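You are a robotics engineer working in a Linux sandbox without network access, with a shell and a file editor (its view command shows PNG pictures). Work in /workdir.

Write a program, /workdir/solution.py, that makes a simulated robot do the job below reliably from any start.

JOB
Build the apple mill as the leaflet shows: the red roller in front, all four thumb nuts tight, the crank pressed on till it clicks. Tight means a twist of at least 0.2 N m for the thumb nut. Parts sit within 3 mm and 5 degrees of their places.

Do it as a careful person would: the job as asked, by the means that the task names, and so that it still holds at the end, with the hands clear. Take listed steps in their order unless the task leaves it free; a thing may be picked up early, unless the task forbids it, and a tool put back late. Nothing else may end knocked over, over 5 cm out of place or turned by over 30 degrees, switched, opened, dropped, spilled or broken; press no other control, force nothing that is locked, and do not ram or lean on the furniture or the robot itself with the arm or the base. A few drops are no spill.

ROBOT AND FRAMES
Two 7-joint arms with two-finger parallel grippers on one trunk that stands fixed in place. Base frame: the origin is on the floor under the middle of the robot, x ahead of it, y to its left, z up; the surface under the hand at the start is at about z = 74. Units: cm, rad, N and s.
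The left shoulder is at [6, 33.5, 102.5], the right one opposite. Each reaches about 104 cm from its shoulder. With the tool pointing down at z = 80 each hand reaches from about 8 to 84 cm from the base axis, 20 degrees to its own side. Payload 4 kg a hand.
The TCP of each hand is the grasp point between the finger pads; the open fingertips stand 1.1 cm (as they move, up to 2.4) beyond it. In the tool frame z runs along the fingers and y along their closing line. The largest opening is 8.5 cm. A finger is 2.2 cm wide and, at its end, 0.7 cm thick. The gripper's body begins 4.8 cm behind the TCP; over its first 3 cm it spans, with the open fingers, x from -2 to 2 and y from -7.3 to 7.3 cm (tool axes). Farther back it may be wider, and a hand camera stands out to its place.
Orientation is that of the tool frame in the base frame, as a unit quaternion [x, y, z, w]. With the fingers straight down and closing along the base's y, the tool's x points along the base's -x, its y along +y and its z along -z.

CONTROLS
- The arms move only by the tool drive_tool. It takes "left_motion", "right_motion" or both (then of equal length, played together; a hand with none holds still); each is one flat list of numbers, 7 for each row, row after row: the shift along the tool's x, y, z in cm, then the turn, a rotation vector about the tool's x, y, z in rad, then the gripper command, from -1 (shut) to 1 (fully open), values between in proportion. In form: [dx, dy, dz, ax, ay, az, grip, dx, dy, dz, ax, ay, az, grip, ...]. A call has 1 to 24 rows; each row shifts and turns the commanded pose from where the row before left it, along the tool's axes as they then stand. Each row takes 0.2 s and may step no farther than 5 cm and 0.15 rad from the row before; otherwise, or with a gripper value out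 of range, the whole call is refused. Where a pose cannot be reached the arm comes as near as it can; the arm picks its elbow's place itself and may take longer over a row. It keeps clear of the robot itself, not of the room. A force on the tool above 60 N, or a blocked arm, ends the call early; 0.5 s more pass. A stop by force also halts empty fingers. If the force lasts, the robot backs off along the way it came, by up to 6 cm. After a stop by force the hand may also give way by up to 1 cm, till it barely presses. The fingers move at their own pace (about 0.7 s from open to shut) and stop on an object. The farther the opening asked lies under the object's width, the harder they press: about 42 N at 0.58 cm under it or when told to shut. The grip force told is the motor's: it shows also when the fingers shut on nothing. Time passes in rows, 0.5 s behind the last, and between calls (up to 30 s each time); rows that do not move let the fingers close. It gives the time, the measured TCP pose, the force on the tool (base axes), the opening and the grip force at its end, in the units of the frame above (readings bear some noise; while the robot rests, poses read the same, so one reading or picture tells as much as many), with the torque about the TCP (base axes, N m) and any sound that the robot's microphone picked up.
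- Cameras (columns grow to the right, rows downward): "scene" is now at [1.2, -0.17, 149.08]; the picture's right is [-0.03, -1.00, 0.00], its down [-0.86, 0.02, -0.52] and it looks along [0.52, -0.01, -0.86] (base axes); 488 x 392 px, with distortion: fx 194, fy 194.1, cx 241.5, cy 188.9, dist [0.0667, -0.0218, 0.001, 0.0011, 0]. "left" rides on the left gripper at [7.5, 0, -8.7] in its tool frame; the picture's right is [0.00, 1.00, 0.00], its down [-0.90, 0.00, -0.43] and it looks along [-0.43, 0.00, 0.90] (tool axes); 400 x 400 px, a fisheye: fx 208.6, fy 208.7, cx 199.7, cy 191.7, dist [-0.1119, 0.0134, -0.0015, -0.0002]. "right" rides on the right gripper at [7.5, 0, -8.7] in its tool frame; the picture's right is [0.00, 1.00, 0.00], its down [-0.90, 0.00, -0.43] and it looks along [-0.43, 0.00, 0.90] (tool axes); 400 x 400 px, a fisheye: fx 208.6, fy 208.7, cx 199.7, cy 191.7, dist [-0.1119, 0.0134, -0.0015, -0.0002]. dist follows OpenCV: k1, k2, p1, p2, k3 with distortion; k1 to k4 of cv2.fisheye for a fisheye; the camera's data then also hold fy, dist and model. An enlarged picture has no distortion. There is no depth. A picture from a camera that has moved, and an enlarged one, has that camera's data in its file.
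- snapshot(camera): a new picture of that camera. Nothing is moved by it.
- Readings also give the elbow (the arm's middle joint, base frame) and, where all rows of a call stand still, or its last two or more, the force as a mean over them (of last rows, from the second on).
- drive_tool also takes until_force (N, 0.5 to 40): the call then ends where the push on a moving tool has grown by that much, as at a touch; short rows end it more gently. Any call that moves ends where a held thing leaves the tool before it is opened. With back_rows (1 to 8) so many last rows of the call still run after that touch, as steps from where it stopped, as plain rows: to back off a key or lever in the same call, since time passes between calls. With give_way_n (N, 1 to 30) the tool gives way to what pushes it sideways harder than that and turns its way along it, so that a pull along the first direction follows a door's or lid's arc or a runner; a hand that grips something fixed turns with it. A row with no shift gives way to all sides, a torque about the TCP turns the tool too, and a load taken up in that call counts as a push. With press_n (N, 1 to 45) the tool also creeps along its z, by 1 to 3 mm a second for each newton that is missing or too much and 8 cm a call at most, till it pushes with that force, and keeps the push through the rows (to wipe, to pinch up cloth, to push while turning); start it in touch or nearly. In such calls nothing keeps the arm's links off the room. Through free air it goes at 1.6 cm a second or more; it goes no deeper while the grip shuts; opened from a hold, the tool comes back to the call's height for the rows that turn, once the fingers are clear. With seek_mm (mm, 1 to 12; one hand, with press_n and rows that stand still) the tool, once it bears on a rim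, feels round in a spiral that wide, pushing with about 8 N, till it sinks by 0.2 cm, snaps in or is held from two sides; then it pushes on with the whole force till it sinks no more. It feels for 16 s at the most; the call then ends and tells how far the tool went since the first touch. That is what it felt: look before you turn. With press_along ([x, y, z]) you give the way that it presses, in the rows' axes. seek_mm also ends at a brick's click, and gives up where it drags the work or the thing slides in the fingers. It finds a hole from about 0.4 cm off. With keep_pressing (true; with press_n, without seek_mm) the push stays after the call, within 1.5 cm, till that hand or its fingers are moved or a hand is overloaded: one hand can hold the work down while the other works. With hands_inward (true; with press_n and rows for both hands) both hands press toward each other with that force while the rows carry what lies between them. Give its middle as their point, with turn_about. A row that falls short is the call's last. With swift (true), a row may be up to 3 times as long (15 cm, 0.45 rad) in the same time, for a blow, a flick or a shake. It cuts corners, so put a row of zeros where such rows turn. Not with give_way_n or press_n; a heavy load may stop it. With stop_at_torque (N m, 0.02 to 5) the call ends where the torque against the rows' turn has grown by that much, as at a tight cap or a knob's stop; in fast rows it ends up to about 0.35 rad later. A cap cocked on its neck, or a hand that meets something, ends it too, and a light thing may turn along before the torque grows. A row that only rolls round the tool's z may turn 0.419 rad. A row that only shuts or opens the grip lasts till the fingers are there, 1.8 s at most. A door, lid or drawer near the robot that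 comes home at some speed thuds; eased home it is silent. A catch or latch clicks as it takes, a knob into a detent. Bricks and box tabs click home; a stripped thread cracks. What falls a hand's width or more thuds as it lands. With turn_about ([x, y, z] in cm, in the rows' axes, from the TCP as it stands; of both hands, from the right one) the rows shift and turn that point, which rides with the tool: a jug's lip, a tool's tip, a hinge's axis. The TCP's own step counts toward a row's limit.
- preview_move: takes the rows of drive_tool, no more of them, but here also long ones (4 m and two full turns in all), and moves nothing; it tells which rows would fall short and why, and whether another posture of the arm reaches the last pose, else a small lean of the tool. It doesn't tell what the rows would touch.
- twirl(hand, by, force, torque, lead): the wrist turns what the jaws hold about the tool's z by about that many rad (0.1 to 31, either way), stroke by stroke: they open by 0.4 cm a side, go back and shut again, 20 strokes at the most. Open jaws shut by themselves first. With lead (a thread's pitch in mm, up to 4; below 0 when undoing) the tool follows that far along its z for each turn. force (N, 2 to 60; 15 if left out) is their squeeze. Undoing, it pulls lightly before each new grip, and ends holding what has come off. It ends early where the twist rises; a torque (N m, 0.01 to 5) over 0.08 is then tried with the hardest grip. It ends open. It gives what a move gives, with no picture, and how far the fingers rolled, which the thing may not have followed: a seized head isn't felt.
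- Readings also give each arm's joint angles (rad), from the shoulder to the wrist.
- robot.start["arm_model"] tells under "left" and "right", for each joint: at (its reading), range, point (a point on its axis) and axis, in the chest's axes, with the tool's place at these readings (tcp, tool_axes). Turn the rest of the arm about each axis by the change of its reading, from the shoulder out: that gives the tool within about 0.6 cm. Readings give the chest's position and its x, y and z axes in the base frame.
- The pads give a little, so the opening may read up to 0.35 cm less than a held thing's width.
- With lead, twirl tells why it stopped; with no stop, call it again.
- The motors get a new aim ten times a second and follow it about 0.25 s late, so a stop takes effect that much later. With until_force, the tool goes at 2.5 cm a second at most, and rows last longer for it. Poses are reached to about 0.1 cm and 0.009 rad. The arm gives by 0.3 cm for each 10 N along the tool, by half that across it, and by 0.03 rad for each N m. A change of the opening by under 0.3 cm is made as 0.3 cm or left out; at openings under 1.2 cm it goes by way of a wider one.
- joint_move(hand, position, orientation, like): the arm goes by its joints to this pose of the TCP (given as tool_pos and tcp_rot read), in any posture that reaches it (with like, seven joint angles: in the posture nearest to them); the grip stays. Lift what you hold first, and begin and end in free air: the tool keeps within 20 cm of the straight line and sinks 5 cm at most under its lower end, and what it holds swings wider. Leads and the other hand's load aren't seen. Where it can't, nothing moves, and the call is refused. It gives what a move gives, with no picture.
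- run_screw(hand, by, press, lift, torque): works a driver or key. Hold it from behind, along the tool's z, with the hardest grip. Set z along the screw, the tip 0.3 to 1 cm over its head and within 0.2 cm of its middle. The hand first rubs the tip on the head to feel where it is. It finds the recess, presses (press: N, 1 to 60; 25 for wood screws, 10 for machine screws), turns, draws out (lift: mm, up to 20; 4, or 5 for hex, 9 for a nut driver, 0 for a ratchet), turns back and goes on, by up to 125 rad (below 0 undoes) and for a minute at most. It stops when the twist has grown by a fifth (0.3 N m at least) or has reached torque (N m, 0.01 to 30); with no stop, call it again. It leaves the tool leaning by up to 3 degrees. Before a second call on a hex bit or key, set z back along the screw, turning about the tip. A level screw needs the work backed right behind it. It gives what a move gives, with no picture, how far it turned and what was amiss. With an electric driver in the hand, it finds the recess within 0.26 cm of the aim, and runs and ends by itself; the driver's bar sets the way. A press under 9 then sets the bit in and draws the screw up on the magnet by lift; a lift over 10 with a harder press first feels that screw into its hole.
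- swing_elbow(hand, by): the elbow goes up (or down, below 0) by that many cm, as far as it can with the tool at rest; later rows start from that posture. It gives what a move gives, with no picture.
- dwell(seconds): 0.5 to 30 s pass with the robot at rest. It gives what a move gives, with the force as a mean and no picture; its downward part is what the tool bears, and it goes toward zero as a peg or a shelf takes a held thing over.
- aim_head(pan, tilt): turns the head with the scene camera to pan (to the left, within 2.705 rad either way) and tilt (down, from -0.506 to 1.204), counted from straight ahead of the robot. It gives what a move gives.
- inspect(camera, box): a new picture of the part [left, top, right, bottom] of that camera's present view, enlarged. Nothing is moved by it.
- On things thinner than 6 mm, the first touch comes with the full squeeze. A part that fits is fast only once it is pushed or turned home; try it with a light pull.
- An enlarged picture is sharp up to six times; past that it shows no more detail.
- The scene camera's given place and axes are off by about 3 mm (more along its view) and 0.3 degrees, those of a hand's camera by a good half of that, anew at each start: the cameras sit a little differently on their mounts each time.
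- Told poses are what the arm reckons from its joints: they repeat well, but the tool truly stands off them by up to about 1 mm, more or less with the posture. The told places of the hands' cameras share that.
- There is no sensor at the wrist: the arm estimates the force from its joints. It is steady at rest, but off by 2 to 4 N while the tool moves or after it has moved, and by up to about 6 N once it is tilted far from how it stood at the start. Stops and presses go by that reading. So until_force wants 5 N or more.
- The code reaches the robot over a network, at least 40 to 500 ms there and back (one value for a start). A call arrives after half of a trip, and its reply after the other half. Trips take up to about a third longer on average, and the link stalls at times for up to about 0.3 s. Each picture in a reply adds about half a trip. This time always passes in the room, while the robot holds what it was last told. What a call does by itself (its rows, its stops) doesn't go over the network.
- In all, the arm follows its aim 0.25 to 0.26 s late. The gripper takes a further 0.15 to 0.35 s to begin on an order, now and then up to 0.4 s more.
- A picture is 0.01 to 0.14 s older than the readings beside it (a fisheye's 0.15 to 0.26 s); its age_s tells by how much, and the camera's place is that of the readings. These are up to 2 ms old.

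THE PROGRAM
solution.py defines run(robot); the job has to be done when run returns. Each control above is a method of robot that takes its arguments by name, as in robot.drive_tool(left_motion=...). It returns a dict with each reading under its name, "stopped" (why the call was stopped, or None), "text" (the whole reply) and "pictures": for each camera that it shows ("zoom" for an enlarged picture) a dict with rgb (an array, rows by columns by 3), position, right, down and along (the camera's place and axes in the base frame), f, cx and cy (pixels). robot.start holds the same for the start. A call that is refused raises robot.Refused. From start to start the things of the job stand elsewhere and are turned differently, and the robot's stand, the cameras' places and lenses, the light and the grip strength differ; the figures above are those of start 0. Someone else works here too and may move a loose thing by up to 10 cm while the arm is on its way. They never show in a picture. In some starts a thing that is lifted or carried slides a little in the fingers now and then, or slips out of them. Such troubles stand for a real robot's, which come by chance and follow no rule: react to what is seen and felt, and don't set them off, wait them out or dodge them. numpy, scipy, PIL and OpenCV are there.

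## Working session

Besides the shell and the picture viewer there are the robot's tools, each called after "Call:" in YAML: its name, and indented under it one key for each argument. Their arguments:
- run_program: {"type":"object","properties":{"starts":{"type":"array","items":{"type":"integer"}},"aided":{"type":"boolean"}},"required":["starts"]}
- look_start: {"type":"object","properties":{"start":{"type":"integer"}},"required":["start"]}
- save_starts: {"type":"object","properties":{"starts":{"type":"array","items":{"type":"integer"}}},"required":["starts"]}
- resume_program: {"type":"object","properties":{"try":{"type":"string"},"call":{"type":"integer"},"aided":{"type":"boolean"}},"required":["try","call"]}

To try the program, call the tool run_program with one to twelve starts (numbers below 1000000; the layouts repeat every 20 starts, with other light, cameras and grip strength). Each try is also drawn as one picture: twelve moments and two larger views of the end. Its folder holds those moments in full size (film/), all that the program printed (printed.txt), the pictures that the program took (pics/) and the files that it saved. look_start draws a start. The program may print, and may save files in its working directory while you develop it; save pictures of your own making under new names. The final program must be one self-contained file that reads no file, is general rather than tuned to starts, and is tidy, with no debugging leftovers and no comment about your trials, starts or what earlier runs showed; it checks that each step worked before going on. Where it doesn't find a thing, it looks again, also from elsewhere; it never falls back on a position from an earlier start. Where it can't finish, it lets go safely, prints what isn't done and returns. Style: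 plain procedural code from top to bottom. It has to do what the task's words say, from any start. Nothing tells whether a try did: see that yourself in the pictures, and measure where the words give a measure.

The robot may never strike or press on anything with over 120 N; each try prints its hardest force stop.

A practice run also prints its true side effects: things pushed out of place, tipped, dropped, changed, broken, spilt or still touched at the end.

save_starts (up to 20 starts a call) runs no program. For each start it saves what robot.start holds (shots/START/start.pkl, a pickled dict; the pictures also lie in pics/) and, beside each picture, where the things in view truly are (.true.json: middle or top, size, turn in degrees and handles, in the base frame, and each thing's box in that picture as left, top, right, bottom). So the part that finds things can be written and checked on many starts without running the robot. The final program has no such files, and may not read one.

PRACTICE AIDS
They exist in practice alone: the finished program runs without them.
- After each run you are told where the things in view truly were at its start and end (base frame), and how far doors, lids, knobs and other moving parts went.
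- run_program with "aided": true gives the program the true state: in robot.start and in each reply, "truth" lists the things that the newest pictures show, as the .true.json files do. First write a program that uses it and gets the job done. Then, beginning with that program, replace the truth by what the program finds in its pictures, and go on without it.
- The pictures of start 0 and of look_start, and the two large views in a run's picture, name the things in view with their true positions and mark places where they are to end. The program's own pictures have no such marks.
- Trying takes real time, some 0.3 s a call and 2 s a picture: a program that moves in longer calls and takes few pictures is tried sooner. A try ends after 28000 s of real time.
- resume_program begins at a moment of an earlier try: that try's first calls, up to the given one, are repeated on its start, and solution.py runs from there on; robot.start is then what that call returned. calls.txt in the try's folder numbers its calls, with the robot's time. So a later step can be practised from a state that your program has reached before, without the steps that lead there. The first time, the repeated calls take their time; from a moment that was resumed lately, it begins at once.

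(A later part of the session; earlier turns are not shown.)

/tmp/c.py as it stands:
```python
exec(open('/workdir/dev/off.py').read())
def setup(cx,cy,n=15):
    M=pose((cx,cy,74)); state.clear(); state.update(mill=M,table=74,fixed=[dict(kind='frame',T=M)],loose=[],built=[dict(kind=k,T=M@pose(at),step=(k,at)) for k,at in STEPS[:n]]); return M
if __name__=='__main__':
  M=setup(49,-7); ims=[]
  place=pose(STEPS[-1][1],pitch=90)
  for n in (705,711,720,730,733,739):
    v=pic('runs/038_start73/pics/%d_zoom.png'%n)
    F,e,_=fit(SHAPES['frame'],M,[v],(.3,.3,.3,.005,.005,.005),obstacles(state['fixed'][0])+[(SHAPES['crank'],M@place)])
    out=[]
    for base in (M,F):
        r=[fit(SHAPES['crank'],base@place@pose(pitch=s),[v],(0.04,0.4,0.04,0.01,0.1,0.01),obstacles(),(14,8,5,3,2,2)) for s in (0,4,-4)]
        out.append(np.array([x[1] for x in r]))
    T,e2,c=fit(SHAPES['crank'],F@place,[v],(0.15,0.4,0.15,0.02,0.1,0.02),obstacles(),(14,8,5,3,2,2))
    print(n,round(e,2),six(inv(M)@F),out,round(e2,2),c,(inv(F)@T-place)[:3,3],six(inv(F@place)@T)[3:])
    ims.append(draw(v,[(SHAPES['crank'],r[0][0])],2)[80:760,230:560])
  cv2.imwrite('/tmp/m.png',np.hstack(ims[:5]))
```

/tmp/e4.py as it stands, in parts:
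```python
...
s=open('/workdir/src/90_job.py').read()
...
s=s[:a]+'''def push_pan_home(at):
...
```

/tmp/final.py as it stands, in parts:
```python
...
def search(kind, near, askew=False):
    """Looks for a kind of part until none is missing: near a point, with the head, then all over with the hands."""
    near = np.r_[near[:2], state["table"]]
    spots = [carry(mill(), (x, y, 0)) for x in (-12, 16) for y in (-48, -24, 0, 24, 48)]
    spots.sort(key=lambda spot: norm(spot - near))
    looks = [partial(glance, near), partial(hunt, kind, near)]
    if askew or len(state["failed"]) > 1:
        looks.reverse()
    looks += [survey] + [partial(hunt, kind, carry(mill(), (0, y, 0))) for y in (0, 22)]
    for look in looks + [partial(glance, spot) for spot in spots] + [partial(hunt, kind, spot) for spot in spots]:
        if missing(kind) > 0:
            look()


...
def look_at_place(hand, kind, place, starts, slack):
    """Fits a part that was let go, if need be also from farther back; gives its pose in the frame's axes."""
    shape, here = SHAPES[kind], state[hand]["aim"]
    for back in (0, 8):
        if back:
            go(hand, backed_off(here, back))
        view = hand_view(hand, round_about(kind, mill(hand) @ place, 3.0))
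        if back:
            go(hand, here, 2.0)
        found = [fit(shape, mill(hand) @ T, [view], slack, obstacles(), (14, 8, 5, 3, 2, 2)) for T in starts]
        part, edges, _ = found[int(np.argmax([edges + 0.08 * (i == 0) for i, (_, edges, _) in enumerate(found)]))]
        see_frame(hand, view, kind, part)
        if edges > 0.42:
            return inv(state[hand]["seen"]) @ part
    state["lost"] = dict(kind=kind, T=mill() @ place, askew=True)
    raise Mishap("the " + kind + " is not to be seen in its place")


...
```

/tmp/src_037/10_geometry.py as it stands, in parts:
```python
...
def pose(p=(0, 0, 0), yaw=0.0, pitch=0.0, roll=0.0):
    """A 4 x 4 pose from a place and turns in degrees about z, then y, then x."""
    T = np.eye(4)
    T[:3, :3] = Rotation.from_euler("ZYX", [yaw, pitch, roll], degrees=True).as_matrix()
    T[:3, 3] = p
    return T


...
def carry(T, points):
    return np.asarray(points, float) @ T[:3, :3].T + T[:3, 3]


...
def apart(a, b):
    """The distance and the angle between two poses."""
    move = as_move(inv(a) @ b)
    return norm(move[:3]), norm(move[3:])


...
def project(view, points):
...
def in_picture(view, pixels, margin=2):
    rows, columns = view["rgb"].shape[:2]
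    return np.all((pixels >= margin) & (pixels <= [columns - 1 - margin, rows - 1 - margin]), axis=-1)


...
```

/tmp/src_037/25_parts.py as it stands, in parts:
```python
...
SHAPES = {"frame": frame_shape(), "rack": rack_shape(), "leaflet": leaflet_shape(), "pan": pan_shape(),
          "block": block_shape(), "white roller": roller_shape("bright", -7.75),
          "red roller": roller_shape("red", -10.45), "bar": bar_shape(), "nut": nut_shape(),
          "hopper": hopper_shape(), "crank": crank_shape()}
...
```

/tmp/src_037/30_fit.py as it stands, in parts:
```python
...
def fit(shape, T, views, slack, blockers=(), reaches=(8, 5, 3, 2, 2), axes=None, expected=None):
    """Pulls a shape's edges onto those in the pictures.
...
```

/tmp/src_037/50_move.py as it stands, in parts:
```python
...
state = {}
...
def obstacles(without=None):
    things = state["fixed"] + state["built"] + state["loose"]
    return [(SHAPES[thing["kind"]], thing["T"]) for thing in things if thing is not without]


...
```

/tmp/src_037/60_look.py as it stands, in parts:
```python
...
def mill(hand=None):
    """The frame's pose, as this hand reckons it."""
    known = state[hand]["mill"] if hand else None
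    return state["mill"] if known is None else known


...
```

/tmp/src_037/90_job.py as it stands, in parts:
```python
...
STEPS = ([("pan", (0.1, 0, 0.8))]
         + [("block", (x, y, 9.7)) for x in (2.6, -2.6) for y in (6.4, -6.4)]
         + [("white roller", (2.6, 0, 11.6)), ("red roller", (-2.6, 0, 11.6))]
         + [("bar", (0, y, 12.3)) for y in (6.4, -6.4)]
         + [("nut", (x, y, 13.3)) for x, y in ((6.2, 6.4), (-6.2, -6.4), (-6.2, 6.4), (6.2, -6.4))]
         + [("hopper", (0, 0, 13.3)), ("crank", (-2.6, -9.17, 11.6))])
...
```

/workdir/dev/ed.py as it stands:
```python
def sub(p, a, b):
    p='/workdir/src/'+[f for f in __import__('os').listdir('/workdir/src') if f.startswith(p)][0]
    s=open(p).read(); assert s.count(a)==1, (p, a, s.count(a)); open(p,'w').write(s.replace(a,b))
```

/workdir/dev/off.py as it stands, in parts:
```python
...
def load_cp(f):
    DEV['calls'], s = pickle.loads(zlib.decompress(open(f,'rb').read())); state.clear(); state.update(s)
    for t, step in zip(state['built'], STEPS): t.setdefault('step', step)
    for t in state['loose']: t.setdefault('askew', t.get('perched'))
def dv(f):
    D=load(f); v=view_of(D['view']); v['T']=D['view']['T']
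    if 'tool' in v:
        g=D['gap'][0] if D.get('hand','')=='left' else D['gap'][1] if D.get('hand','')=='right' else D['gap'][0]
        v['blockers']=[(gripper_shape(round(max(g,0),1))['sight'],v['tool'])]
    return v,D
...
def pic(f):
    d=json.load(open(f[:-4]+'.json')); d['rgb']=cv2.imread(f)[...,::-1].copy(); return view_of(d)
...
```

View /tmp/m.png

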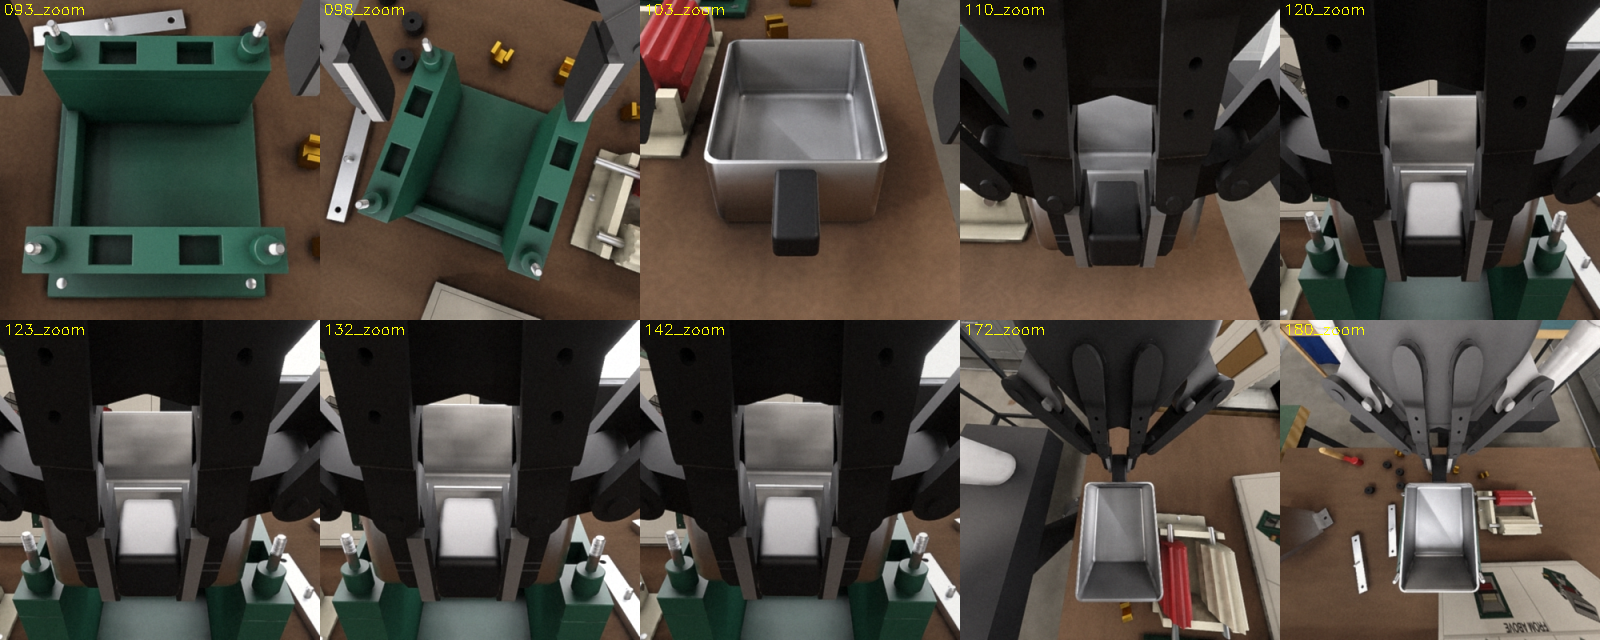

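```bash
cd /workdir; cat > /tmp/w.py <<'EOF'
import sys
__name__='x'
exec(open('/tmp/c.py').read())
for run,cx,cy in (('037_start68',54,-7),('038_start76',54,-7)):
  M=setup(cx,cy,7); w=state['built'][5]; place=pose(STEPS[5][1]); o=[]
  for f in sorted(glob.glob('runs/%s/pics/*_zoom.png'%run),key=lambda f:int(f.split('/')[-1].split('_')[0]))[36:]:
    v=pic(f)
    if not in_picture(v,project(v,carry(M,[(2.6,4.7,13),(2.6,-4.7,13)]))).any(): continue
    F,e,_=fit(SHAPES['frame'],M,[v],(.3,.3,.3,.005,.005,.005),obstacles(state['fixed'][0]),(14,8,5,3,2,2))
    T,e2,c=fit(SHAPES['white roller'],F@place,[v],(0.1,0.4,0.05,0.005,0.001,0.02),obstacles(w),(14,8,5,3,2,2))
    if e>0.3 and e2>0.3: o.append('%s: y%+.2f (%.1f %.1f)'%(f.split('/')[-1][:3],(inv(F)@T-place)[1,3],e,e2))
  print(run,' | '.join(o)); 
EOF
python3 /tmp/w.py; for r in runs/027_* runs/029_*; do echo "$(grep -m1 'plan pan' $r/log.txt | tr -s ' ' | cut -d'[' -f3 | cut -d']' -f1 | awk '{print ($4*$4>100)?"front":"behind"}') $(grep -m1 '\] held' $r/log.txt | awk '{print $3}') $(grep -m1 'placed pan' $r/log.txt | awk '{print $4}' | tr -d '[')"; done | sort | tr '\n' ';'; echo; grep -h "placed white" runs/02[79]_*/log.txt runs/033_*/log.txt | sed -E 's/.*\] \[([^]]*)\] \[([^]]*)\] TRUE.*/\1/' | awk '{printf "%s ", $2}'
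```

```text
037_start68 243: y-0.28 (0.8 0.5) | 260: y+0.02 (0.5 0.3) | 268: y+0.01 (0.7 0.7) | 290: y+0.13 (0.5 0.6) | 293: y+0.13 (0.6 0.6) | 301: y+0.05 (0.7 0.7) | 321: y+0.09 (0.6 0.7) | 330: y+0.16 (0.6 0.6) | 348: y+0.20 (0.6 0.7) | 356: y+0.15 (0.5 0.6) | 375: y+0.13 (0.5 0.4) | 391: y+0.16 (0.4 0.3) | 396: y-0.09 (0.4 0.5) | 417: y+0.17 (0.4 0.5) | 428: y-0.35 (0.5 0.4) | 518: y-0.12 (0.4 0.4) | 524: y+0.15 (0.4 0.5) | 529: y+0.14 (0.5 0.4) | 548: y-0.17 (0.3 0.3) | 608: y+0.17 (0.5 0.4) | 623: y+0.17 (0.6 0.6) | 624: y+0.16 (0.6 0.6)
038_start76 343: y+0.01 (0.5 0.3) | 352: y-0.02 (0.7 0.7) | 373: y+0.15 (0.5 0.7) | 381: y+0.09 (0.8 0.7) | 400: y+0.08 (0.5 0.7) | 409: y+0.13 (0.6 0.6) | 424: y+0.00 (0.4 0.4) | 433: y-0.05 (0.6 0.6) | 453: y+0.17 (0.3 0.3) | 468: y+0.08 (0.5 0.5) | 473: y+0.08 (0.3 0.5) | 506: y+0.01 (0.5 0.3) | 511: y+0.03 (0.5 0.3) | 537: y+0.25 (0.4 0.4) | 581: y+0.22 (0.4 0.6) | 596: y-0.05 (0.3 0.4) | 601: y+0.13 (0.4 0.5) | 658: y+0.18 (0.5 0.4) | 668: y+0.18 (0.5 0.4) | 673: y+0.21 (0.5 0.5) | 674: y+0.20 (0.5 0.5)
behind 0.5 0.56;behind 0.53 0.56;behind 0.53 0.61;behind 0.54 0.74;behind 0.57 0.64;behind 0.62 0.58;behind 0.63 0.57;behind 0.63 0.68;behind 0.64 0.6;behind 0.64 0.75;behind 0.64 0.81;behind 0.67 0.74;behind 0.68 0.58;behind 0.68 0.63;behind 0.69 0.57;behind 0.69 0.65;behind 0.69 0.66;behind 0.72 0.72;behind 0.72 0.75;behind 0.73 0.73;behind 0.75 0.62;behind 0.77 0.6;front 0.75 0.87;front 0.86 0.88;
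-0.02 -0.06 0.02 -0.01 0.09 -0.03 -0.13 -0.03 -0.06 0.02 0. 0. 0.04 -0.3 -0.05 -0.06 -0.07 -0.2 -0.05 -0.04 -0.05 -0.02 -0.01 -0.09 -0.03 0.01 -0.02 -0.01 0. 0.05 -0. -0.06 0.01 -0.09 -0.03 
```

```bash
cd /workdir; export OMP_NUM_THREADS=1; cat > /tmp/k.py <<'EOF'
exec(open('/workdir/dev/off.py').read())
R=[]
place=pose(STEPS[-1][1],pitch=90)
for f in sorted(glob.glob('runs/0[23][3789]_*/*placedcrank.pkl'))[-60:]:
    v,D=dv(f); W=D['world']; M=[t for t in W if t['kind']=='frame'][0]['T']
    cp=sorted(glob.glob(f.rsplit('/',1)[0]+'/cp_*ready.bin'))
    if not cp: continue
    load_cp(cp[0]); M=mill('right'); ob=[(SHAPES[t['kind']],t['T']) for t in W]
    r=[fit(SHAPES['crank'],M@place@g,[v],s,ob,(14,8,5,3,2,2)) for s,g in (((0.04,0.4,0.04,0.01,0.1,0.01),pose()),((0.12,0.4,0.06,0.015,0.1,0.015),pose()),((0.12,0.4,0.06,0.015,0.1,0.015),pose((0,0,4.5))))]
    R.append([r[0][1],r[1][1],r[2][1],(inv(M)@(r[1][0]-r[0][0]))[1,3],apart(M@place,r[0][0])[1],apart(M@place,r[1][0])[1]])
R=np.array(R); np.set_printoptions(precision=3); print('old, new, empty place, dy, angle old, angle new'); print(len(R)); print(np.percentile(R,[0,10,50,90,100],axis=0))
EOF
python3 /tmp/k.py; grep -n "starts\b" src/*.py | cut -c1-150
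```

```text
old, new, empty place, dy, angle old, angle new
53
[[ 0.532  0.576  0.011 -0.043  0.01   0.01 ]
 [ 0.576  0.608  0.016 -0.035  0.011  0.011]
 [ 0.645  0.646  0.026 -0.024  0.014  0.013]
 [ 0.668  0.681  0.045 -0.011  0.025  0.026]
 [ 0.692  0.705  0.055 -0.007  0.049  0.049]]
src/40_find.py:118:    starts = [T for rest in rests or shape["rests"] for T in silhouette_peaks(shape, rest, view, mask, middle, half)]
src/40_find.py:120:        starts += [T @ pose(yaw=180) for T in starts]
src/40_find.py:121:    found = [settle_on_table(shape, T, view, mask, known, blockers) for T in starts + list(guesses)]
src/45_cloud.py:76:    shape, starts, found = SHAPES[kind], poses_in_cloud(kind, views, near, things), []
src/45_cloud.py:79:        starts.append(onto_level(align(shape, T, view, range(0, 360, 6), 60, things)[0], view, T[2, 3]))
src/45_cloud.py:80:    for start in starts:
src/80_place.py:12:    starts = [shifted(at @ held["T"], -sunk * UP) for sunk in (0, 0.4, 0.8)]
src/80_place.py:13:    fits = [fit(shape, T, [view], (0.5, 0.05, 0.5, 0.02, 0.2, 0.05), obstacles(), reaches, at) for T in starts]
src/80_place.py:87:def look_at_place(hand, kind, place, starts, slack):
src/80_place.py:96:        found = [fit(shape, mill(hand) @ T, [view], slack, obstacles(), (14, 8, 5, 3, 2, 2)) for T in starts]
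src/80_place.py:112:    starts = [shifted(place, rise * UP) for rise in (0, 0.5, 1.0, 1.5)]
src/80_place.py:113:    seen = look_at_place(hand, kind, place, starts, (0.1, 0.1, 0.2, 0.03, 0.03, 0.03))
src/80_place.py:179:        starts = [shifted(place, guess * UP) for guess in (max(rise - 0.2, 0), 0, 0.5)]
src/80_place.py:180:        rise = look_at_place(hand, "nut", place, starts, (0.06, 0.06, 0.4, 0.02, 0.02, 0.001))[2, 3] - place[2, 3]
src/80_place.py:235:    starts = [place @ pose(pitch=swing) for swing in (0, 4, -4, 8, -8, 12, -12, 18, -18)]
src/80_place.py:241:            seen = look_at_place(hand, "crank", place, starts, (0.04, 0.4, 0.04, 0.01, 0.1, 0.01))
```

```bash
cd /workdir; cat > /tmp/e6.py <<'EOF'
import re
exec(open('/workdir/dev/ed.py').read())
sub('80','def look_at_place(hand, kind, place, starts, slack):','def look_at_place(hand, kind, place, starts, slack, least=0.42):')
sub('80','        if edges > 0.42:\n','        if edges > least:\n')
sub('80','starts, (0.04, 0.4, 0.04, 0.01, 0.1, 0.01))','starts, (0.12, 0.4, 0.06, 0.015, 0.1, 0.015), 0.3)')
sub('60','''    looks += [survey] + [partial(hunt, kind, carry(mill(), (0, y, 0))) for y in (0, 22)]
''','''    looks.append(survey)
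    looks += [partial(hunt, kind, thing["T"][:3, 3]) for thing in state["fixed"] if thing["kind"] in ("frame", "rack")]
''')
for f,new in (('40_find','rough'),('45_cloud','guesses'),('80_place','guesses')):
    p='/workdir/src/%s.py'%f; s=re.sub(r'\bstarts\b',new,open(p).read())
    if f=='45_cloud': s=re.sub(r'\bstart\b','guess',s)
    open(p,'w').write(s)
EOF
python3 /tmp/e6.py; python3 dev/final.py; rm -rf /tmp/src_039; cp -r src /tmp/src_039; diff runs/038_start73/solution.py solution.py | grep '^>' | cut -c1-130; grep -nE "note\(|show\(|true_of|six\(|open\(|pickle|truth" solution.py; grep -n "#" solution.py | cut -c1-130; md5sum solution.py
```

```text
unused top []
2002 lines; 0 over 120
>     rough = [T for rest in rests or shape["rests"] for T in silhouette_peaks(shape, rest, view, mask, middle, half)]
>         rough += [T @ pose(yaw=180) for T in rough]
>     found = [settle_on_table(shape, T, view, mask, known, blockers) for T in rough + list(guesses)]
>     shape, guesses, found = SHAPES[kind], poses_in_cloud(kind, views, near, things), []
>         guesses.append(onto_level(align(shape, T, view, range(0, 360, 6), 60, things)[0], view, T[2, 3]))
>     for guess in guesses:
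>         T, edges, count = fit(shape, guess, views, (1, 1, 1, 0.5, 0.5, 0.5), things, (14, 10, 8, 5, 3, 2))
>     looks.append(survey)
>     looks += [partial(hunt, kind, thing["T"][:3, 3]) for thing in state["fixed"] if thing["kind"] in ("frame", "rack")]
>     guesses = [shifted(at @ held["T"], -sunk * UP) for sunk in (0, 0.4, 0.8)]
>     fits = [fit(shape, T, [view], (0.5, 0.05, 0.5, 0.02, 0.2, 0.05), obstacles(), reaches, at) for T in guesses]
> def look_at_place(hand, kind, place, guesses, slack, least=0.42):
>         found = [fit(shape, mill(hand) @ T, [view], slack, obstacles(), (14, 8, 5, 3, 2, 2)) for T in guesses]
>         if edges > least:
>     guesses = [shifted(place, rise * UP) for rise in (0, 0.5, 1.0, 1.5)]
>     seen = look_at_place(hand, kind, place, guesses, (0.1, 0.1, 0.2, 0.03, 0.03, 0.03))
>         guesses = [shifted(place, guess * UP) for guess in (max(rise - 0.2, 0), 0, 0.5)]
>         rise = look_at_place(hand, "nut", place, guesses, (0.06, 0.06, 0.4, 0.02, 0.02, 0.001))[2, 3] - place[2, 3]
>     guesses = [place @ pose(pitch=swing) for swing in (0, 4, -4, 8, -8, 12, -12, 18, -18)]
>             seen = look_at_place(hand, "crank", place, guesses, (0.12, 0.4, 0.06, 0.015, 0.1, 0.015), 0.3)
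17:# ---------------------------------------------------------------- poses and cameras
102:# ---------------------------------------------------------------- shapes
230:# ---------------------------------------------------------------- the parts, in their axes as they sit in the mill
404:# ---------------------------------------------------------------- fitting shapes to pictures
493:# ---------------------------------------------------------------- finding parts
617:# ---------------------------------------------------------------- finding parts that lie askew
718:# ---------------------------------------------------------------- moving the arms
991:# ---------------------------------------------------------------- looking
1256:# ---------------------------------------------------------------- picking up
1258:# Where a part can be pinched: a point, the fingers' closing line and the width there.
1530:# ---------------------------------------------------------------- putting in
1788:# ---------------------------------------------------------------- the job
c9ca6da21c40f198e4ee9609cddd04ec  solution.py
```

Call:
run_program:
  starts: [73,5100,6202,7305,8407,9508,10611,11713,12815,13916,15018,16119]

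```text
start 73: the program ran to its end; ended at 1679 s after 567 calls; force stops 0; side effects: none; picture: runs/039_start73/film.png
truly, at the start (base frame, cm): pulp pan middle [44.0, 38.3, 76.5], turned 99.0 degrees; bearing block middle [31.9, -13.8, 75.3], turned 126.0 degrees; bearing block middle [58.6, 9.7, 75.3], turned -86.0 degrees; bearing block middle [37.1, 11.9, 75.3], turned -97.0 degrees; bearing block middle [35.5, -5.4, 75.3], turned -85.0 degrees; drive roller middle [44.1, 14.1, 77.1], turned 180.0 degrees; idle roller middle [51.9, 15.5, 77.1], turned 0.0 degrees; clamp bar middle [58.4, -22.1, 75.0], turned -96.0 degrees; clamp bar middle [52.7, -30.1, 75.0], turned -90.0 degrees; apple hopper middle [59.8, -43.6, 78.8], turned -45.0 degrees; thumb nut middle [30.3, -18.6, 74.8], turned -108.0 degrees; thumb nut middle [31.9, -32.8, 74.8], turned -141.0 degrees; thumb nut middle [39.7, -22.1, 74.8], turned -103.0 degrees; thumb nut middle [38.9, -31.7, 74.8], turned -10.0 degrees; mill crank middle [33.4, -42.5, 77.0], turned -88.0 degrees; mill leaflet middle [74.5, 18.5, 87.3], turned -89.0 degrees
truly, at the end (base frame, cm): pulp pan middle [46.8, -7.2, 77.3], turned -90.0 degrees; bearing block middle [46.4, -13.4, 85.0], turned 90.0 degrees; bearing block middle [51.6, -0.6, 85.0], turned -89.0 degrees; bearing block middle [46.4, -0.6, 85.0], turned -90.0 degrees; bearing block middle [51.6, -13.4, 85.0], turned -89.0 degrees; drive roller middle [46.4, -8.3, 85.6], turned 0.0 degrees; idle roller middle [51.6, -7.0, 85.6], turned 0.0 degrees; clamp bar middle [48.9, -13.3, 87.4], turned -90.0 degrees; clamp bar middle [49.0, -0.6, 87.4], turned -90.0 degrees; apple hopper middle [49.0, -6.9, 92.1], turned -91.0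 degrees; thumb nut middle [42.8, -0.6, 88.2], turned 135.0 degrees; thumb nut middle [55.2, -13.4, 88.2], turned -24.0 degrees; thumb nut middle [55.2, -0.6, 88.2], turned 144.0 degrees; thumb nut middle [42.8, -13.4, 88.2], turned 65.0 degrees; mill crank middle [46.5, -19.1, 82.2], turned -179.0 degrees
The apple mill is built.

start 5100: the program ran to its end; ended at 2032 s after 671 calls; force stops 0; side effects: none; picture: runs/039_start5100/film.png
truly, at the start (base frame, cm): pulp pan middle [42.9, 48.1, 76.5], turned 82.0 degrees; bearing block middle [29.3, 6.8, 75.3], turned 75.0 degrees; bearing block middle [57.8, 21.9, 75.3], turned 111.0 degrees; bearing block middle [33.9, 18.7, 75.3], turned 157.0 degrees; bearing block middle [46.3, -10.2, 75.3], turned -137.0 degrees; drive roller middle [44.1, 24.1, 77.1], turned 180.0 degrees; idle roller middle [51.9, 25.5, 77.1], turned 0.0 degrees; clamp bar middle [35.1, 0.6, 75.0], turned -177.0 degrees; clamp bar middle [62.5, -20.5, 75.0], turned 86.0 degrees; apple hopper middle [47.2, -44.7, 78.8], turned -152.0 degrees; thumb nut middle [34.2, -11.1, 74.8], turned -112.0 degrees; thumb nut middle [31.8, -17.9, 74.8], turned -103.0 degrees; thumb nut middle [51.3, -16.1, 74.8], turned -105.0 degrees; thumb nut middle [28.5, -8.7, 74.8], turned -78.0 degrees; mill crank middle [44.7, -27.7, 75.1], turned -161.0 degrees; mill leaflet middle [73.5, 26.4, 87.3], turned -82.0 degrees
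truly, at the end (base frame, cm): pulp pan middle [46.8, 3.0, 77.3], turned -90.0 degrees; bearing block middle [51.6, -3.4, 85.0], turned 91.0 degrees; bearing block middle [51.6, 9.4, 85.0], turned 91.0 degrees; bearing block middle [46.4, 9.4, 85.0], turned 90.0 degrees; drive roller middle [46.5, 1.7, 85.6], turned 0.0 degrees; idle roller middle [51.6, 2.9, 85.6], turned 0.0 degrees; clamp bar middle [49.0, 9.4, 87.4], turned -90.0 degrees; clamp bar middle [49.0, -3.4, 87.4], turned 90.0 degrees; apple hopper middle [49.0, 3.1, 92.1], turned -91.0 degrees; thumb nut middle [42.8, -3.4, 88.2], turned 53.0 degrees; thumb nut middle [42.8, 9.4, 88.2], turned -40.0 degrees; thumb nut middle [55.2, -3.4, 88.2], turned 43.0 degrees; thumb nut middle [55.2, 9.4, 88.2], turned 13.0 degrees; mill crank middle [46.5, -9.1, 82.2], turned 1.0 degrees
Trying again: the nut's thread did not catch
Trying again: the fingers did not get down to the hopper
Trying again: the hopper is not where it was
The apple mill is built.

start 6202: the program ran to its end; ended at 1767 s after 595 calls; force stops 0; side effects: none; picture: runs/039_start6202/film.png
truly, at the start (base frame, cm): pulp pan middle [42.8, 39.3, 76.5], turned -75.0 degrees; bearing block middle [53.2, 9.9, 75.3], turned -57.0 degrees; bearing block middle [26.4, 1.6, 75.3], turned 125.0 degrees; bearing block middle [52.4, 28.0, 75.3], turned 122.0 degrees; bearing block middle [27.7, 7.7, 75.3], turned 140.0 degrees; drive roller middle [39.1, 14.1, 77.1], turned 180.0 degrees; idle roller middle [46.9, 15.5, 77.1], turned 0.0 degrees; clamp bar middle [53.5, -21.9, 75.0], turned -88.0 degrees; clamp bar middle [48.9, -38.5, 75.0], turned -25.0 degrees; apple hopper middle [67.9, -40.8, 78.8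], turned 141.0 degrees; thumb nut middle [40.2, -26.4, 74.8], turned -119.0 degrees; thumb nut middle [28.6, -25.6, 74.8], turned -117.0 degrees; thumb nut middle [46.4, -28.2, 74.8], turned -85.0 degrees; thumb nut middle [34.9, -24.1, 74.8], turned -107.0 degrees; mill crank middle [32.5, -36.4, 75.1], turned -35.0 degrees; mill leaflet middle [69.6, 4.0, 87.3], turned -92.0 degrees
truly, at the end (base frame, cm): pulp pan middle [41.8, -6.9, 77.3], turned -90.0 degrees; bearing block middle [46.6, -13.4, 85.0], turned -89.0 degrees; bearing block middle [46.6, -0.6, 85.0], turned 90.0 degrees; bearing block middle [41.4, -13.4, 85.0], turned 90.0 degrees; bearing block middle [41.4, -0.6, 85.0], turned 90.0 degrees; drive roller middle [41.5, -8.3, 85.6], turned 0.0 degrees; idle roller middle [46.6, -7.0, 85.6], turned 0.0 degrees; clamp bar middle [44.0, -13.5, 87.4], turned -90.0 degrees; clamp bar middle [44.0, -0.6, 87.4], turned -90.0 degrees; apple hopper middle [44.1, -6.9, 92.1], turned 89.0 degrees; thumb nut middle [37.8, -13.4, 88.2], turned -65.0 degrees; thumb nut middle [50.2, -13.4, 88.2], turned 44.0 degrees; thumb nut middle [50.2, -0.6, 88.2], turned -28.0 degrees; thumb nut middle [37.8, -0.6, 88.2], turned -52.0 degrees; mill crank middle [41.5, -19.0, 82.2], turned 1.0 degrees
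Trying again: the pan is not where it was
The apple mill is built.

start 7305: the program ran to its end; ended at 1850 s after 659 calls; force stops 0; side effects: none; picture: runs/039_start7305/film.png
truly, at the start (base frame, cm): pulp pan middle [49.3, 36.9, 76.5], turned -158.0 degrees; bearing block middle [30.7, 29.9, 75.3], turned 22.0 degrees; bearing block middle [33.0, 9.9, 75.3], turned -86.0 degrees; bearing block middle [60.4, -2.0, 75.3], turned -149.0 degrees; bearing block middle [59.7, -20.0, 75.3], turned 67.0 degrees; drive roller middle [44.1, 9.2, 77.1], turned -180.0 degrees; idle roller middle [51.9, 10.5, 77.1], turned 0.0 degrees; clamp bar middle [32.9, -4.9, 75.0], turned -15.0 degrees; clamp bar middle [61.7, -31.0, 75.0], turned 78.0 degrees; apple hopper middle [60.7, -49.5, 78.8], turned -5.0 degrees; thumb nut middle [30.8, -25.3, 74.8], turned 53.0 degrees; thumb nut middle [37.1, -38.7, 74.8], turned -93.0 degrees; thumb nut middle [47.8, -32.2, 74.8], turned -72.0 degrees; thumb nut middle [45.1, -39.1, 74.8], turned -83.0 degrees; mill crank middle [37.2, -57.0, 75.1], turned -161.0 degrees; mill leaflet middle [75.5, 10.4, 87.3], turned -87.0 degrees
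truly, at the end (base frame, cm): pulp pan middle [46.8, -12.0, 77.3], turned -91.0 degrees; bearing block middle [51.6, -18.4, 85.0], turned -90.0 degrees; bearing block middle [51.6, -5.5, 85.0], turned -90.0 degrees; bearing block middle [46.4, -18.4, 85.0], turned 90.0 degrees; bearing block middle [46.5, -5.6, 85.0], turned 90.0 degrees; drive roller middle [46.4, -13.4, 85.6], turned 0.0 degrees; idle roller middle [51.5, -12.0, 85.6], turned 0.0 degrees; clamp bar middle [49.0, -18.3, 87.4], turned -90.0 degrees; clamp bar middle [49.0, -5.5, 87.4], turned 90.0 degrees; apple hopper middle [49.1, -11.9, 92.1], turned -90.0 degrees; thumb nut middle [42.8, -5.6, 88.2], turned -146.0 degrees; thumb nut middle [55.2, -18.4, 88.2], turned -34.0 degrees; thumb nut middle [55.2, -5.6, 88.2], turned 5.0 degrees; thumb nut middle [42.8, -18.4, 88.2], turned -4.0 degrees; mill crank middle [46.5, -24.1, 82.2], turned 1.0 degrees
Trying again: the crank slipped out of the fingers
The apple mill is built.

start 8407: the program ran to its end; ended at 2102 s after 759 calls; force stops 0; side effects: none; picture: runs/039_start8407/film.png
truly, at the start (base frame, cm): pulp pan middle [53.6, 37.0, 76.5], turned 146.0 degrees; bearing block middle [58.9, 14.1, 75.3], turned -162.0 degrees; bearing block middle [28.6, 7.8, 75.3], turned 127.0 degrees; bearing block middle [35.9, -1.4, 75.3], turned -107.0 degrees; bearing block middle [36.4, -11.8, 75.3], turned -155.0 degrees; drive roller middle [44.1, 14.2, 77.1], turned -180.0 degrees; idle roller middle [51.9, 15.5, 77.1], turned 0.0 degrees; clamp bar middle [59.8, -15.3, 75.0], turned -15.0 degrees; clamp bar middle [62.0, -28.0, 75.0], turned -104.0 degrees; apple hopper middle [56.2, -45.4, 78.8], turned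 -115.0 degrees; thumb nut middle [28.7, -20.9, 74.8], turned -106.0 degrees; thumb nut middle [39.7, -35.3, 74.8], turned -60.0 degrees; thumb nut middle [44.1, -22.5, 74.8], turned 34.0 degrees; thumb nut middle [33.1, -29.8, 74.8], turned -75.0 degrees; mill crank middle [27.7, -34.6, 77.0], turned -92.0 degrees; mill leaflet middle [75.1, 17.8, 87.3], turned -94.0 degrees
truly, at the end (base frame, cm): pulp pan middle [46.8, -7.1, 77.3], turned -90.0 degrees; bearing block middle [51.6, -0.6, 85.0], turned -90.0 degrees; bearing block middle [51.6, -13.4, 85.0], turned 90.0 degrees; bearing block middle [46.4, -0.6, 85.0], turned -90.0 degrees; bearing block middle [46.5, -13.4, 85.0], turned -90.0 degrees; drive roller middle [46.5, -8.3, 85.6], turned 0.0 degrees; idle roller middle [51.6, -7.0, 85.6], turned 0.0 degrees; clamp bar middle [49.0, -13.4, 87.4], turned -90.0 degrees; clamp bar middle [49.0, -0.5, 87.4], turned -90.0 degrees; apple hopper middle [49.0, -6.9, 92.1], turned -91.0 degrees; thumb nut middle [42.8, -0.6, 88.2], turned -54.0 degrees; thumb nut middle [42.8, -13.4, 88.2], turned 20.0 degrees; thumb nut middle [55.2, -13.4, 88.2], turned -8.0 degrees; mill crank middle [46.5, -19.1, 82.2], turned 0.0 degrees
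Trying again: the fingers did not close on the nut as meant
Trying again: the nut is not where it was
Trying again: the nut's thread did not catch
The apple mill is built.

start 9508: the program ran to its end; ended at 1752 s after 612 calls; force stops 0; side effects: none; picture: runs/039_start9508/film.png
truly, at the start (base frame, cm): pulp pan middle [54.2, 40.8, 76.5], turned 104.0 degrees; bearing block middle [34.8, -1.9, 75.3], turned 55.0 degrees; bearing block middle [41.3, 7.9, 75.3], turned -50.0 degrees; bearing block middle [43.0, 2.2, 75.3], turned -122.0 degrees; bearing block middle [33.9, 29.0, 75.3], turned -132.0 degrees; drive roller middle [49.1, 14.1, 77.1], turned 180.0 degrees; idle roller middle [56.9, 15.5, 77.1], turned 0.0 degrees; clamp bar middle [39.9, -11.8, 75.0], turned -144.0 degrees; clamp bar middle [68.3, -20.7, 75.0], turned -87.0 degrees; apple hopper middle [59.2, -36.2, 78.8], turned 108.0 degrees; thumb nut middle [34.6, -21.6, 74.8], turned -89.0 degrees; thumb nut middle [38.1, -26.9, 74.8], turned 28.0 degrees; thumb nut middle [49.3, -23.3, 74.8], turned -104.0 degrees; thumb nut middle [43.8, -28.0, 74.8], turned -85.0 degrees; mill crank middle [41.6, -36.5, 75.1], turned -157.0 degrees; mill leaflet middle [79.2, 7.4, 87.3], turned -86.0 degrees
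truly, at the end (base frame, cm): pulp pan middle [51.8, -7.0, 77.3], turned -90.0 degrees; bearing block middle [56.6, -13.4, 85.0], turned 90.0 degrees; bearing block middle [56.6, -0.6, 85.0], turned -90.0 degrees; bearing block middle [51.4, -0.6, 85.0], turned -90.0 degrees; bearing block middle [51.4, -13.4, 85.0], turned -90.0 degrees; drive roller middle [51.3, -8.3, 85.6], turned 0.0 degrees; idle roller middle [56.6, -7.0, 85.6], turned 0.0 degrees; clamp bar middle [53.9, -13.5, 87.4], turned -90.0 degrees; clamp bar middle [54.1, -0.6, 87.4], turned -90.0 degrees; apple hopper middle [54.1, -7.0, 92.1], turned 89.0 degrees; thumb nut middle [47.8, -0.6, 88.2], turned 53.0 degrees; thumb nut middle [60.2, -13.4, 88.2], turned -91.0 degrees; thumb nut middle [47.8, -13.4, 88.2], turned -41.0 degrees; thumb nut middle [60.2, -0.6, 88.2], turned -7.0 degrees; mill crank middle [51.4, -19.1, 82.2], turned 6.0 degrees
The apple mill is built.

start 10611: the program ran to its end; ended at 2300 s after 798 calls; force stops 0; side effects: none; picture: runs/039_start10611/film.png
truly, at the start (base frame, cm): pulp pan middle [44.6, 49.3, 76.5], turned 179.0 degrees; bearing block middle [31.8, -6.4, 75.3], turned 25.0 degrees; bearing block middle [23.4, 6.4, 75.3], turned -89.0 degrees; bearing block middle [55.2, 27.8, 75.3], turned 33.0 degrees; bearing block middle [52.6, 35.9, 75.3], turned 56.0 degrees; drive roller middle [39.1, 24.2, 77.1], turned -180.0 degrees; idle roller middle [46.9, 25.5, 77.1], turned 0.0 degrees; clamp bar middle [54.4, -12.9, 75.0], turned -87.0 degrees; clamp bar middle [54.0, -18.6, 75.0], turned -79.0 degrees; apple hopper middle [48.5, -34.3, 78.8], turned -25.0 degrees; thumb nut middle [22.5, 0.0, 74.8], turned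 -161.0 degrees; thumb nut middle [24.8, -9.4, 74.8], turned -103.0 degrees; thumb nut middle [40.0, -13.7, 74.8], turned -93.0 degrees; thumb nut middle [35.6, -15.5, 74.8], turned -98.0 degrees; mill crank middle [31.0, -25.2, 75.1], turned -172.0 degrees; mill leaflet middle [69.1, 25.3, 87.3], turned -93.0 degrees
truly, at the end (base frame, cm): pulp pan middle [41.8, 3.1, 77.3], turned -90.0 degrees; bearing block middle [41.4, -3.4, 85.0], turned 90.0 degrees; bearing block middle [41.4, 9.5, 85.0], turned -90.0 degrees; bearing block middle [46.6, -3.4, 85.0], turned 90.0 degrees; bearing block middle [46.5, 9.4, 85.0], turned 90.0 degrees; drive roller middle [41.5, 1.7, 85.6], turned 0.0 degrees; idle roller middle [46.5, 3.0, 85.6], turned 0.0 degrees; clamp bar middle [44.0, 9.4, 87.4], turned -90.0 degrees; clamp bar middle [44.0, -3.4, 87.4], turned -89.0 degrees; apple hopper middle [44.0, 3.1, 92.1], turned -91.0 degrees; thumb nut middle [37.8, -3.4, 88.2], turned -161.0 degrees; thumb nut middle [37.8, 9.4, 88.2], turned 122.0 degrees; thumb nut middle [50.2, 9.4, 88.2], turned -14.0 degrees; thumb nut middle [50.2, -3.4, 88.2], turned 131.0 degrees; mill crank middle [41.5, -9.1, 82.2], turned 0.0 degrees
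Trying again: the crank slipped out of the fingers
The apple mill is built.

start 11713: the program ran to its end; ended at 1766 s after 591 calls; force stops 0; side effects: none; picture: runs/039_start11713/film.png
truly, at the start (base frame, cm): pulp pan middle [44.0, 38.3, 76.5], turned 99.0 degrees; bearing block middle [31.9, -13.8, 75.3], turned 126.0 degrees; bearing block middle [58.6, 9.7, 75.3], turned -86.0 degrees; bearing block middle [37.1, 11.9, 75.3], turned -97.0 degrees; bearing block middle [35.5, -5.4, 75.3], turned -85.0 degrees; drive roller middle [44.1, 14.1, 77.1], turned 180.0 degrees; idle roller middle [51.9, 15.5, 77.1], turned 0.0 degrees; clamp bar middle [58.4, -22.1, 75.0], turned -96.0 degrees; clamp bar middle [52.7, -30.1, 75.0], turned -90.0 degrees; apple hopper middle [59.8, -43.6, 78.8], turned -45.0 degrees; thumb nut middle [30.3, -18.6, 74.8], turned -108.0 degrees; thumb nut middle [31.9, -32.8, 74.8], turned -141.0 degrees; thumb nut middle [39.7, -22.1, 74.8], turned -103.0 degrees; thumb nut middle [38.9, -31.7, 74.8], turned -10.0 degrees; mill crank middle [33.4, -42.5, 77.0], turned -88.0 degrees; mill leaflet middle [74.5, 18.5, 87.3], turned -89.0 degrees
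truly, at the end (base frame, cm): pulp pan middle [46.8, -7.0, 77.3], turned -90.0 degrees; bearing block middle [46.5, -13.4, 85.0], turned 90.0 degrees; bearing block middle [51.6, -0.6, 85.0], turned -89.0 degrees; bearing block middle [46.4, -0.6, 85.0], turned -90.0 degrees; bearing block middle [51.6, -13.4, 85.0], turned -90.0 degrees; drive roller middle [46.5, -8.4, 85.6], turned 0.0 degrees; idle roller middle [51.7, -7.0, 85.6], turned 0.0 degrees; clamp bar middle [49.0, -13.4, 87.4], turned -90.0 degrees; clamp bar middle [48.9, -0.7, 87.4], turned -90.0 degrees; apple hopper middle [49.0, -7.0, 92.1], turned -91.0 degrees; thumb nut middle [42.8, -13.4, 88.2], turned 58.0 degrees; thumb nut middle [55.2, -13.4, 88.2], turned -82.0 degrees; thumb nut middle [55.2, -0.6, 88.2], turned 159.0 degrees; thumb nut middle [42.8, -0.6, 88.2], turned 55.0 degrees; mill crank middle [46.5, -19.1, 82.2], turned 131.0 degrees
Trying again: the white roller did not go in
The apple mill is built.

start 12815: the program ran to its end; ended at 1804 s after 587 calls; force stops 0; side effects: none; picture: runs/039_start12815/film.png
truly, at the start (base frame, cm): pulp pan middle [51.6, 37.3, 76.5], turned 17.0 degrees; bearing block middle [35.6, 20.9, 75.3], turned -139.0 degrees; bearing block middle [38.0, -1.5, 75.3], turned -117.0 degrees; bearing block middle [28.8, -6.4, 75.3], turned -76.0 degrees; bearing block middle [36.9, 30.0, 75.3], turned -71.0 degrees; drive roller middle [44.1, 14.2, 77.1], turned -180.0 degrees; idle roller middle [51.9, 15.5, 77.1], turned 0.0 degrees; clamp bar middle [60.3, -22.8, 75.0], turned 103.0 degrees; clamp bar middle [52.3, -30.6, 75.0], turned -90.0 degrees; apple hopper middle [58.0, -42.4, 78.8], turned -164.0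 degrees; thumb nut middle [31.2, -10.9, 74.8], turned -53.0 degrees; thumb nut middle [33.2, -32.3, 74.8], turned -61.0 degrees; thumb nut middle [44.2, -25.1, 74.8], turned -65.0 degrees; thumb nut middle [30.0, -16.0, 74.8], turned -96.0 degrees; mill crank middle [33.0, -46.4, 75.1], turned -144.0 degrees; mill leaflet middle [74.5, 11.9, 87.3], turned -91.0 degrees
truly, at the end (base frame, cm): pulp pan middle [46.8, -7.0, 77.3], turned -90.0 degrees; bearing block middle [51.7, -13.4, 85.0], turned -90.0 degrees; bearing block middle [46.4, -0.6, 85.0], turned -90.0 degrees; bearing block middle [51.6, -0.5, 85.0], turned -90.0 degrees; bearing block middle [46.5, -13.4, 85.0], turned -90.0 degrees; drive roller middle [46.5, -8.3, 85.6], turned 0.0 degrees; idle roller middle [51.6, -7.0, 85.6], turned 1.0 degrees; clamp bar middle [49.1, -13.3, 87.4], turned 90.0 degrees; clamp bar middle [49.1, -0.5, 87.4], turned -90.0 degrees; apple hopper middle [49.0, -6.8, 92.1], turned -90.0 degrees; thumb nut middle [42.8, -13.4, 88.2], turned 24.0 degrees; thumb nut middle [55.2, -13.4, 88.2], turned 96.0 degrees; thumb nut middle [55.2, -0.6, 88.2], turned 103.0 degrees; thumb nut middle [42.8, -0.6, 88.2], turned 53.0 degrees; mill crank middle [46.5, -19.1, 82.2], turned 1.0 degrees
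The apple mill is built.

start 13916: the program ran to its end; ended at 1760 s after 540 calls; force stops 0; side effects: none; picture: runs/039_start13916/film.png
truly, at the start (base frame, cm): pulp pan middle [38.8, 25.7, 76.5], turned -178.0 degrees; bearing block middle [39.4, -1.0, 75.3], turned 86.0 degrees; bearing block middle [40.1, -9.2, 75.3], turned -13.0 degrees; bearing block middle [32.7, -22.0, 75.3], turned 172.0 degrees; bearing block middle [41.3, 8.8, 75.3], turned 18.0 degrees; drive roller middle [49.1, 14.2, 77.1], turned -180.0 degrees; idle roller middle [56.9, 15.5, 77.1], turned 0.0 degrees; clamp bar middle [58.8, -22.2, 75.0], turned -82.0 degrees; clamp bar middle [67.7, -31.0, 75.0], turned -70.0 degrees; apple hopper middle [59.6, -50.1, 78.8], turned 129.0 degrees; thumb nut middle [46.4, -31.3, 74.8], turned -94.0 degrees; thumb nut middle [37.1, -26.4, 74.8], turned -77.0 degrees; thumb nut middle [39.8, -21.4, 74.8], turned -73.0 degrees; thumb nut middle [44.8, -20.6, 74.8], turned 11.0 degrees; mill crank middle [34.8, -41.0, 77.0], turned -106.0 degrees; mill leaflet middle [78.1, 14.0, 87.3], turned -89.0 degrees
truly, at the end (base frame, cm): pulp pan middle [51.8, -7.1, 77.3], turned -90.0 degrees; bearing block middle [56.6, -0.5, 85.0], turned 90.0 degrees; bearing block middle [51.5, -13.4, 85.0], turned 90.0 degrees; bearing block middle [51.4, -0.6, 85.0], turned -90.0 degrees; bearing block middle [56.7, -13.4, 85.0], turned 90.0 degrees; drive roller middle [51.5, -8.2, 85.6], turned 0.0 degrees; idle roller middle [56.6, -7.0, 85.6], turned 1.0 degrees; clamp bar middle [54.0, -13.5, 87.4], turned -90.0 degrees; clamp bar middle [54.0, -0.6, 87.4], turned -90.0 degrees; apple hopper middle [54.0, -6.9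, 92.1], turned 89.0 degrees; thumb nut middle [60.2, -0.6, 88.2], turned 74.0 degrees; thumb nut middle [60.2, -13.4, 88.2], turned 57.0 degrees; thumb nut middle [47.8, -13.4, 88.2], turned -179.0 degrees; thumb nut middle [47.8, -0.6, 88.2], turned 168.0 degrees; mill crank middle [51.5, -19.0, 82.2], turned 166.0 degrees
The apple mill is built.

start 15018: the program ran to its end; ended at 1715 s after 589 calls; force stops 0; side effects: none; picture: runs/039_start15018/film.png
truly, at the start (base frame, cm): pulp pan middle [54.7, 55.5, 76.5], turned 129.0 degrees; bearing block middle [35.3, 8.4, 75.3], turned 160.0 degrees; bearing block middle [58.5, 28.8, 75.3], turned -60.0 degrees; bearing block middle [29.4, 38.9, 75.3], turned 12.0 degrees; bearing block middle [40.6, 53.8, 75.3], turned -118.0 degrees; drive roller middle [44.1, 29.1, 77.1], turned 180.0 degrees; idle roller middle [51.9, 30.5, 77.1], turned 0.0 degrees; clamp bar middle [63.1, -5.7, 75.0], turned -95.0 degrees; clamp bar middle [66.5, -11.6, 75.0], turned -93.0 degrees; apple hopper middle [57.0, -28.0, 78.8], turned 40.0 degrees; thumb nut middle [33.6, -6.7, 74.8], turned -87.0 degrees; thumb nut middle [28.3, -14.8, 74.8], turned -68.0 degrees; thumb nut middle [33.2, 3.5, 74.8], turned -96.0 degrees; thumb nut middle [38.2, -6.7, 74.8], turned -84.0 degrees; mill crank middle [39.4, -24.4, 77.0], turned -114.0 degrees
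truly, at the end (base frame, cm): pulp pan middle [46.8, 8.0, 77.3], turned -90.0 degrees; bearing block middle [46.4, 1.6, 85.0], turned 90.0 degrees; bearing block middle [51.6, 1.6, 85.0], turned -90.0 degrees; bearing block middle [46.4, 14.4, 85.0], turned -90.0 degrees; bearing block middle [51.6, 14.4, 85.0], turned -90.0 degrees; drive roller middle [46.5, 6.7, 85.6], turned 0.0 degrees; idle roller middle [51.6, 8.0, 85.6], turned 0.0 degrees; clamp bar middle [49.0, 1.6, 87.4], turned -90.0 degrees; clamp bar middle [49.0, 14.4, 87.4], turned -90.0 degrees; apple hopper middle [49.0, 8.1, 92.1], turned 89.0 degrees; thumb nut middle [42.8, 14.4, 88.2], turned -29.0 degrees; thumb nut middle [55.2, 1.6, 88.2], turned -1.0 degrees; thumb nut middle [55.2, 14.4, 88.2], turned -105.0 degrees; thumb nut middle [42.8, 1.6, 88.2], turned 167.0 degrees; mill crank middle [46.5, -4.1, 82.2], turned 0.0 degrees
The apple mill is built.

start 16119: the program ran to its end; ended at 1853 s after 621 calls; force stops 0; side effects: none; picture: runs/039_start16119/film.png
truly, at the start (base frame, cm): pulp pan middle [44.4, 50.7, 76.5], turned -153.0 degrees; bearing block middle [33.3, 28.2, 75.3], turned 27.0 degrees; bearing block middle [32.3, 34.0, 75.3], turned 53.0 degrees; bearing block middle [59.0, 20.2, 75.3], turned -109.0 degrees; bearing block middle [62.2, -4.5, 75.3], turned -117.0 degrees; drive roller middle [44.1, 24.2, 77.1], turned -180.0 degrees; idle roller middle [51.9, 25.5, 77.1], turned 0.0 degrees; clamp bar middle [62.4, -10.5, 75.0], turned -80.0 degrees; clamp bar middle [59.7, -18.3, 75.0], turned -88.0 degrees; apple hopper middle [63.8, -30.0, 78.8], turned -84.0 degrees; thumb nut middle [30.3, -11.9, 74.8], turned -148.0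 degrees; thumb nut middle [33.2, -5.1, 74.8], turned -59.0 degrees; thumb nut middle [47.3, -17.9, 74.8], turned -110.0 degrees; thumb nut middle [32.5, -17.9, 74.8], turned -61.0 degrees; mill crank middle [48.6, -33.2, 77.0], turned -82.0 degrees; mill leaflet middle [73.6, 25.7, 87.3], turned -91.0 degrees
truly, at the end (base frame, cm): pulp pan middle [46.8, 3.1, 77.3], turned -89.0 degrees; bearing block middle [46.4, 9.4, 85.0], turned 90.0 degrees; bearing block middle [51.6, -3.4, 85.0], turned -90.0 degrees; bearing block middle [51.6, 9.4, 85.0], turned -90.0 degrees; bearing block middle [46.5, -3.4, 85.0], turned -90.0 degrees; drive roller middle [46.5, 1.7, 85.6], turned 0.0 degrees; idle roller middle [51.6, 3.1, 85.6], turned 0.0 degrees; clamp bar middle [49.1, -3.4, 87.4], turned -90.0 degrees; clamp bar middle [49.1, 9.4, 87.4], turned -90.0 degrees; apple hopper middle [49.1, 3.1, 92.1], turned -90.0 degrees; thumb nut middle [42.8, -3.4, 88.2], turned 23.0 degrees; thumb nut middle [55.2, 9.4, 88.2], turned 126.0 degrees; thumb nut middle [55.2, -3.4, 88.2], turned -41.0 degrees; thumb nut middle [42.8, 9.4, 88.2], turned 102.0 degrees; mill crank middle [46.5, -9.1, 82.2], turned 0.0 degrees
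Trying again: the crank slipped out of the fingers
The apple mill is built.
```

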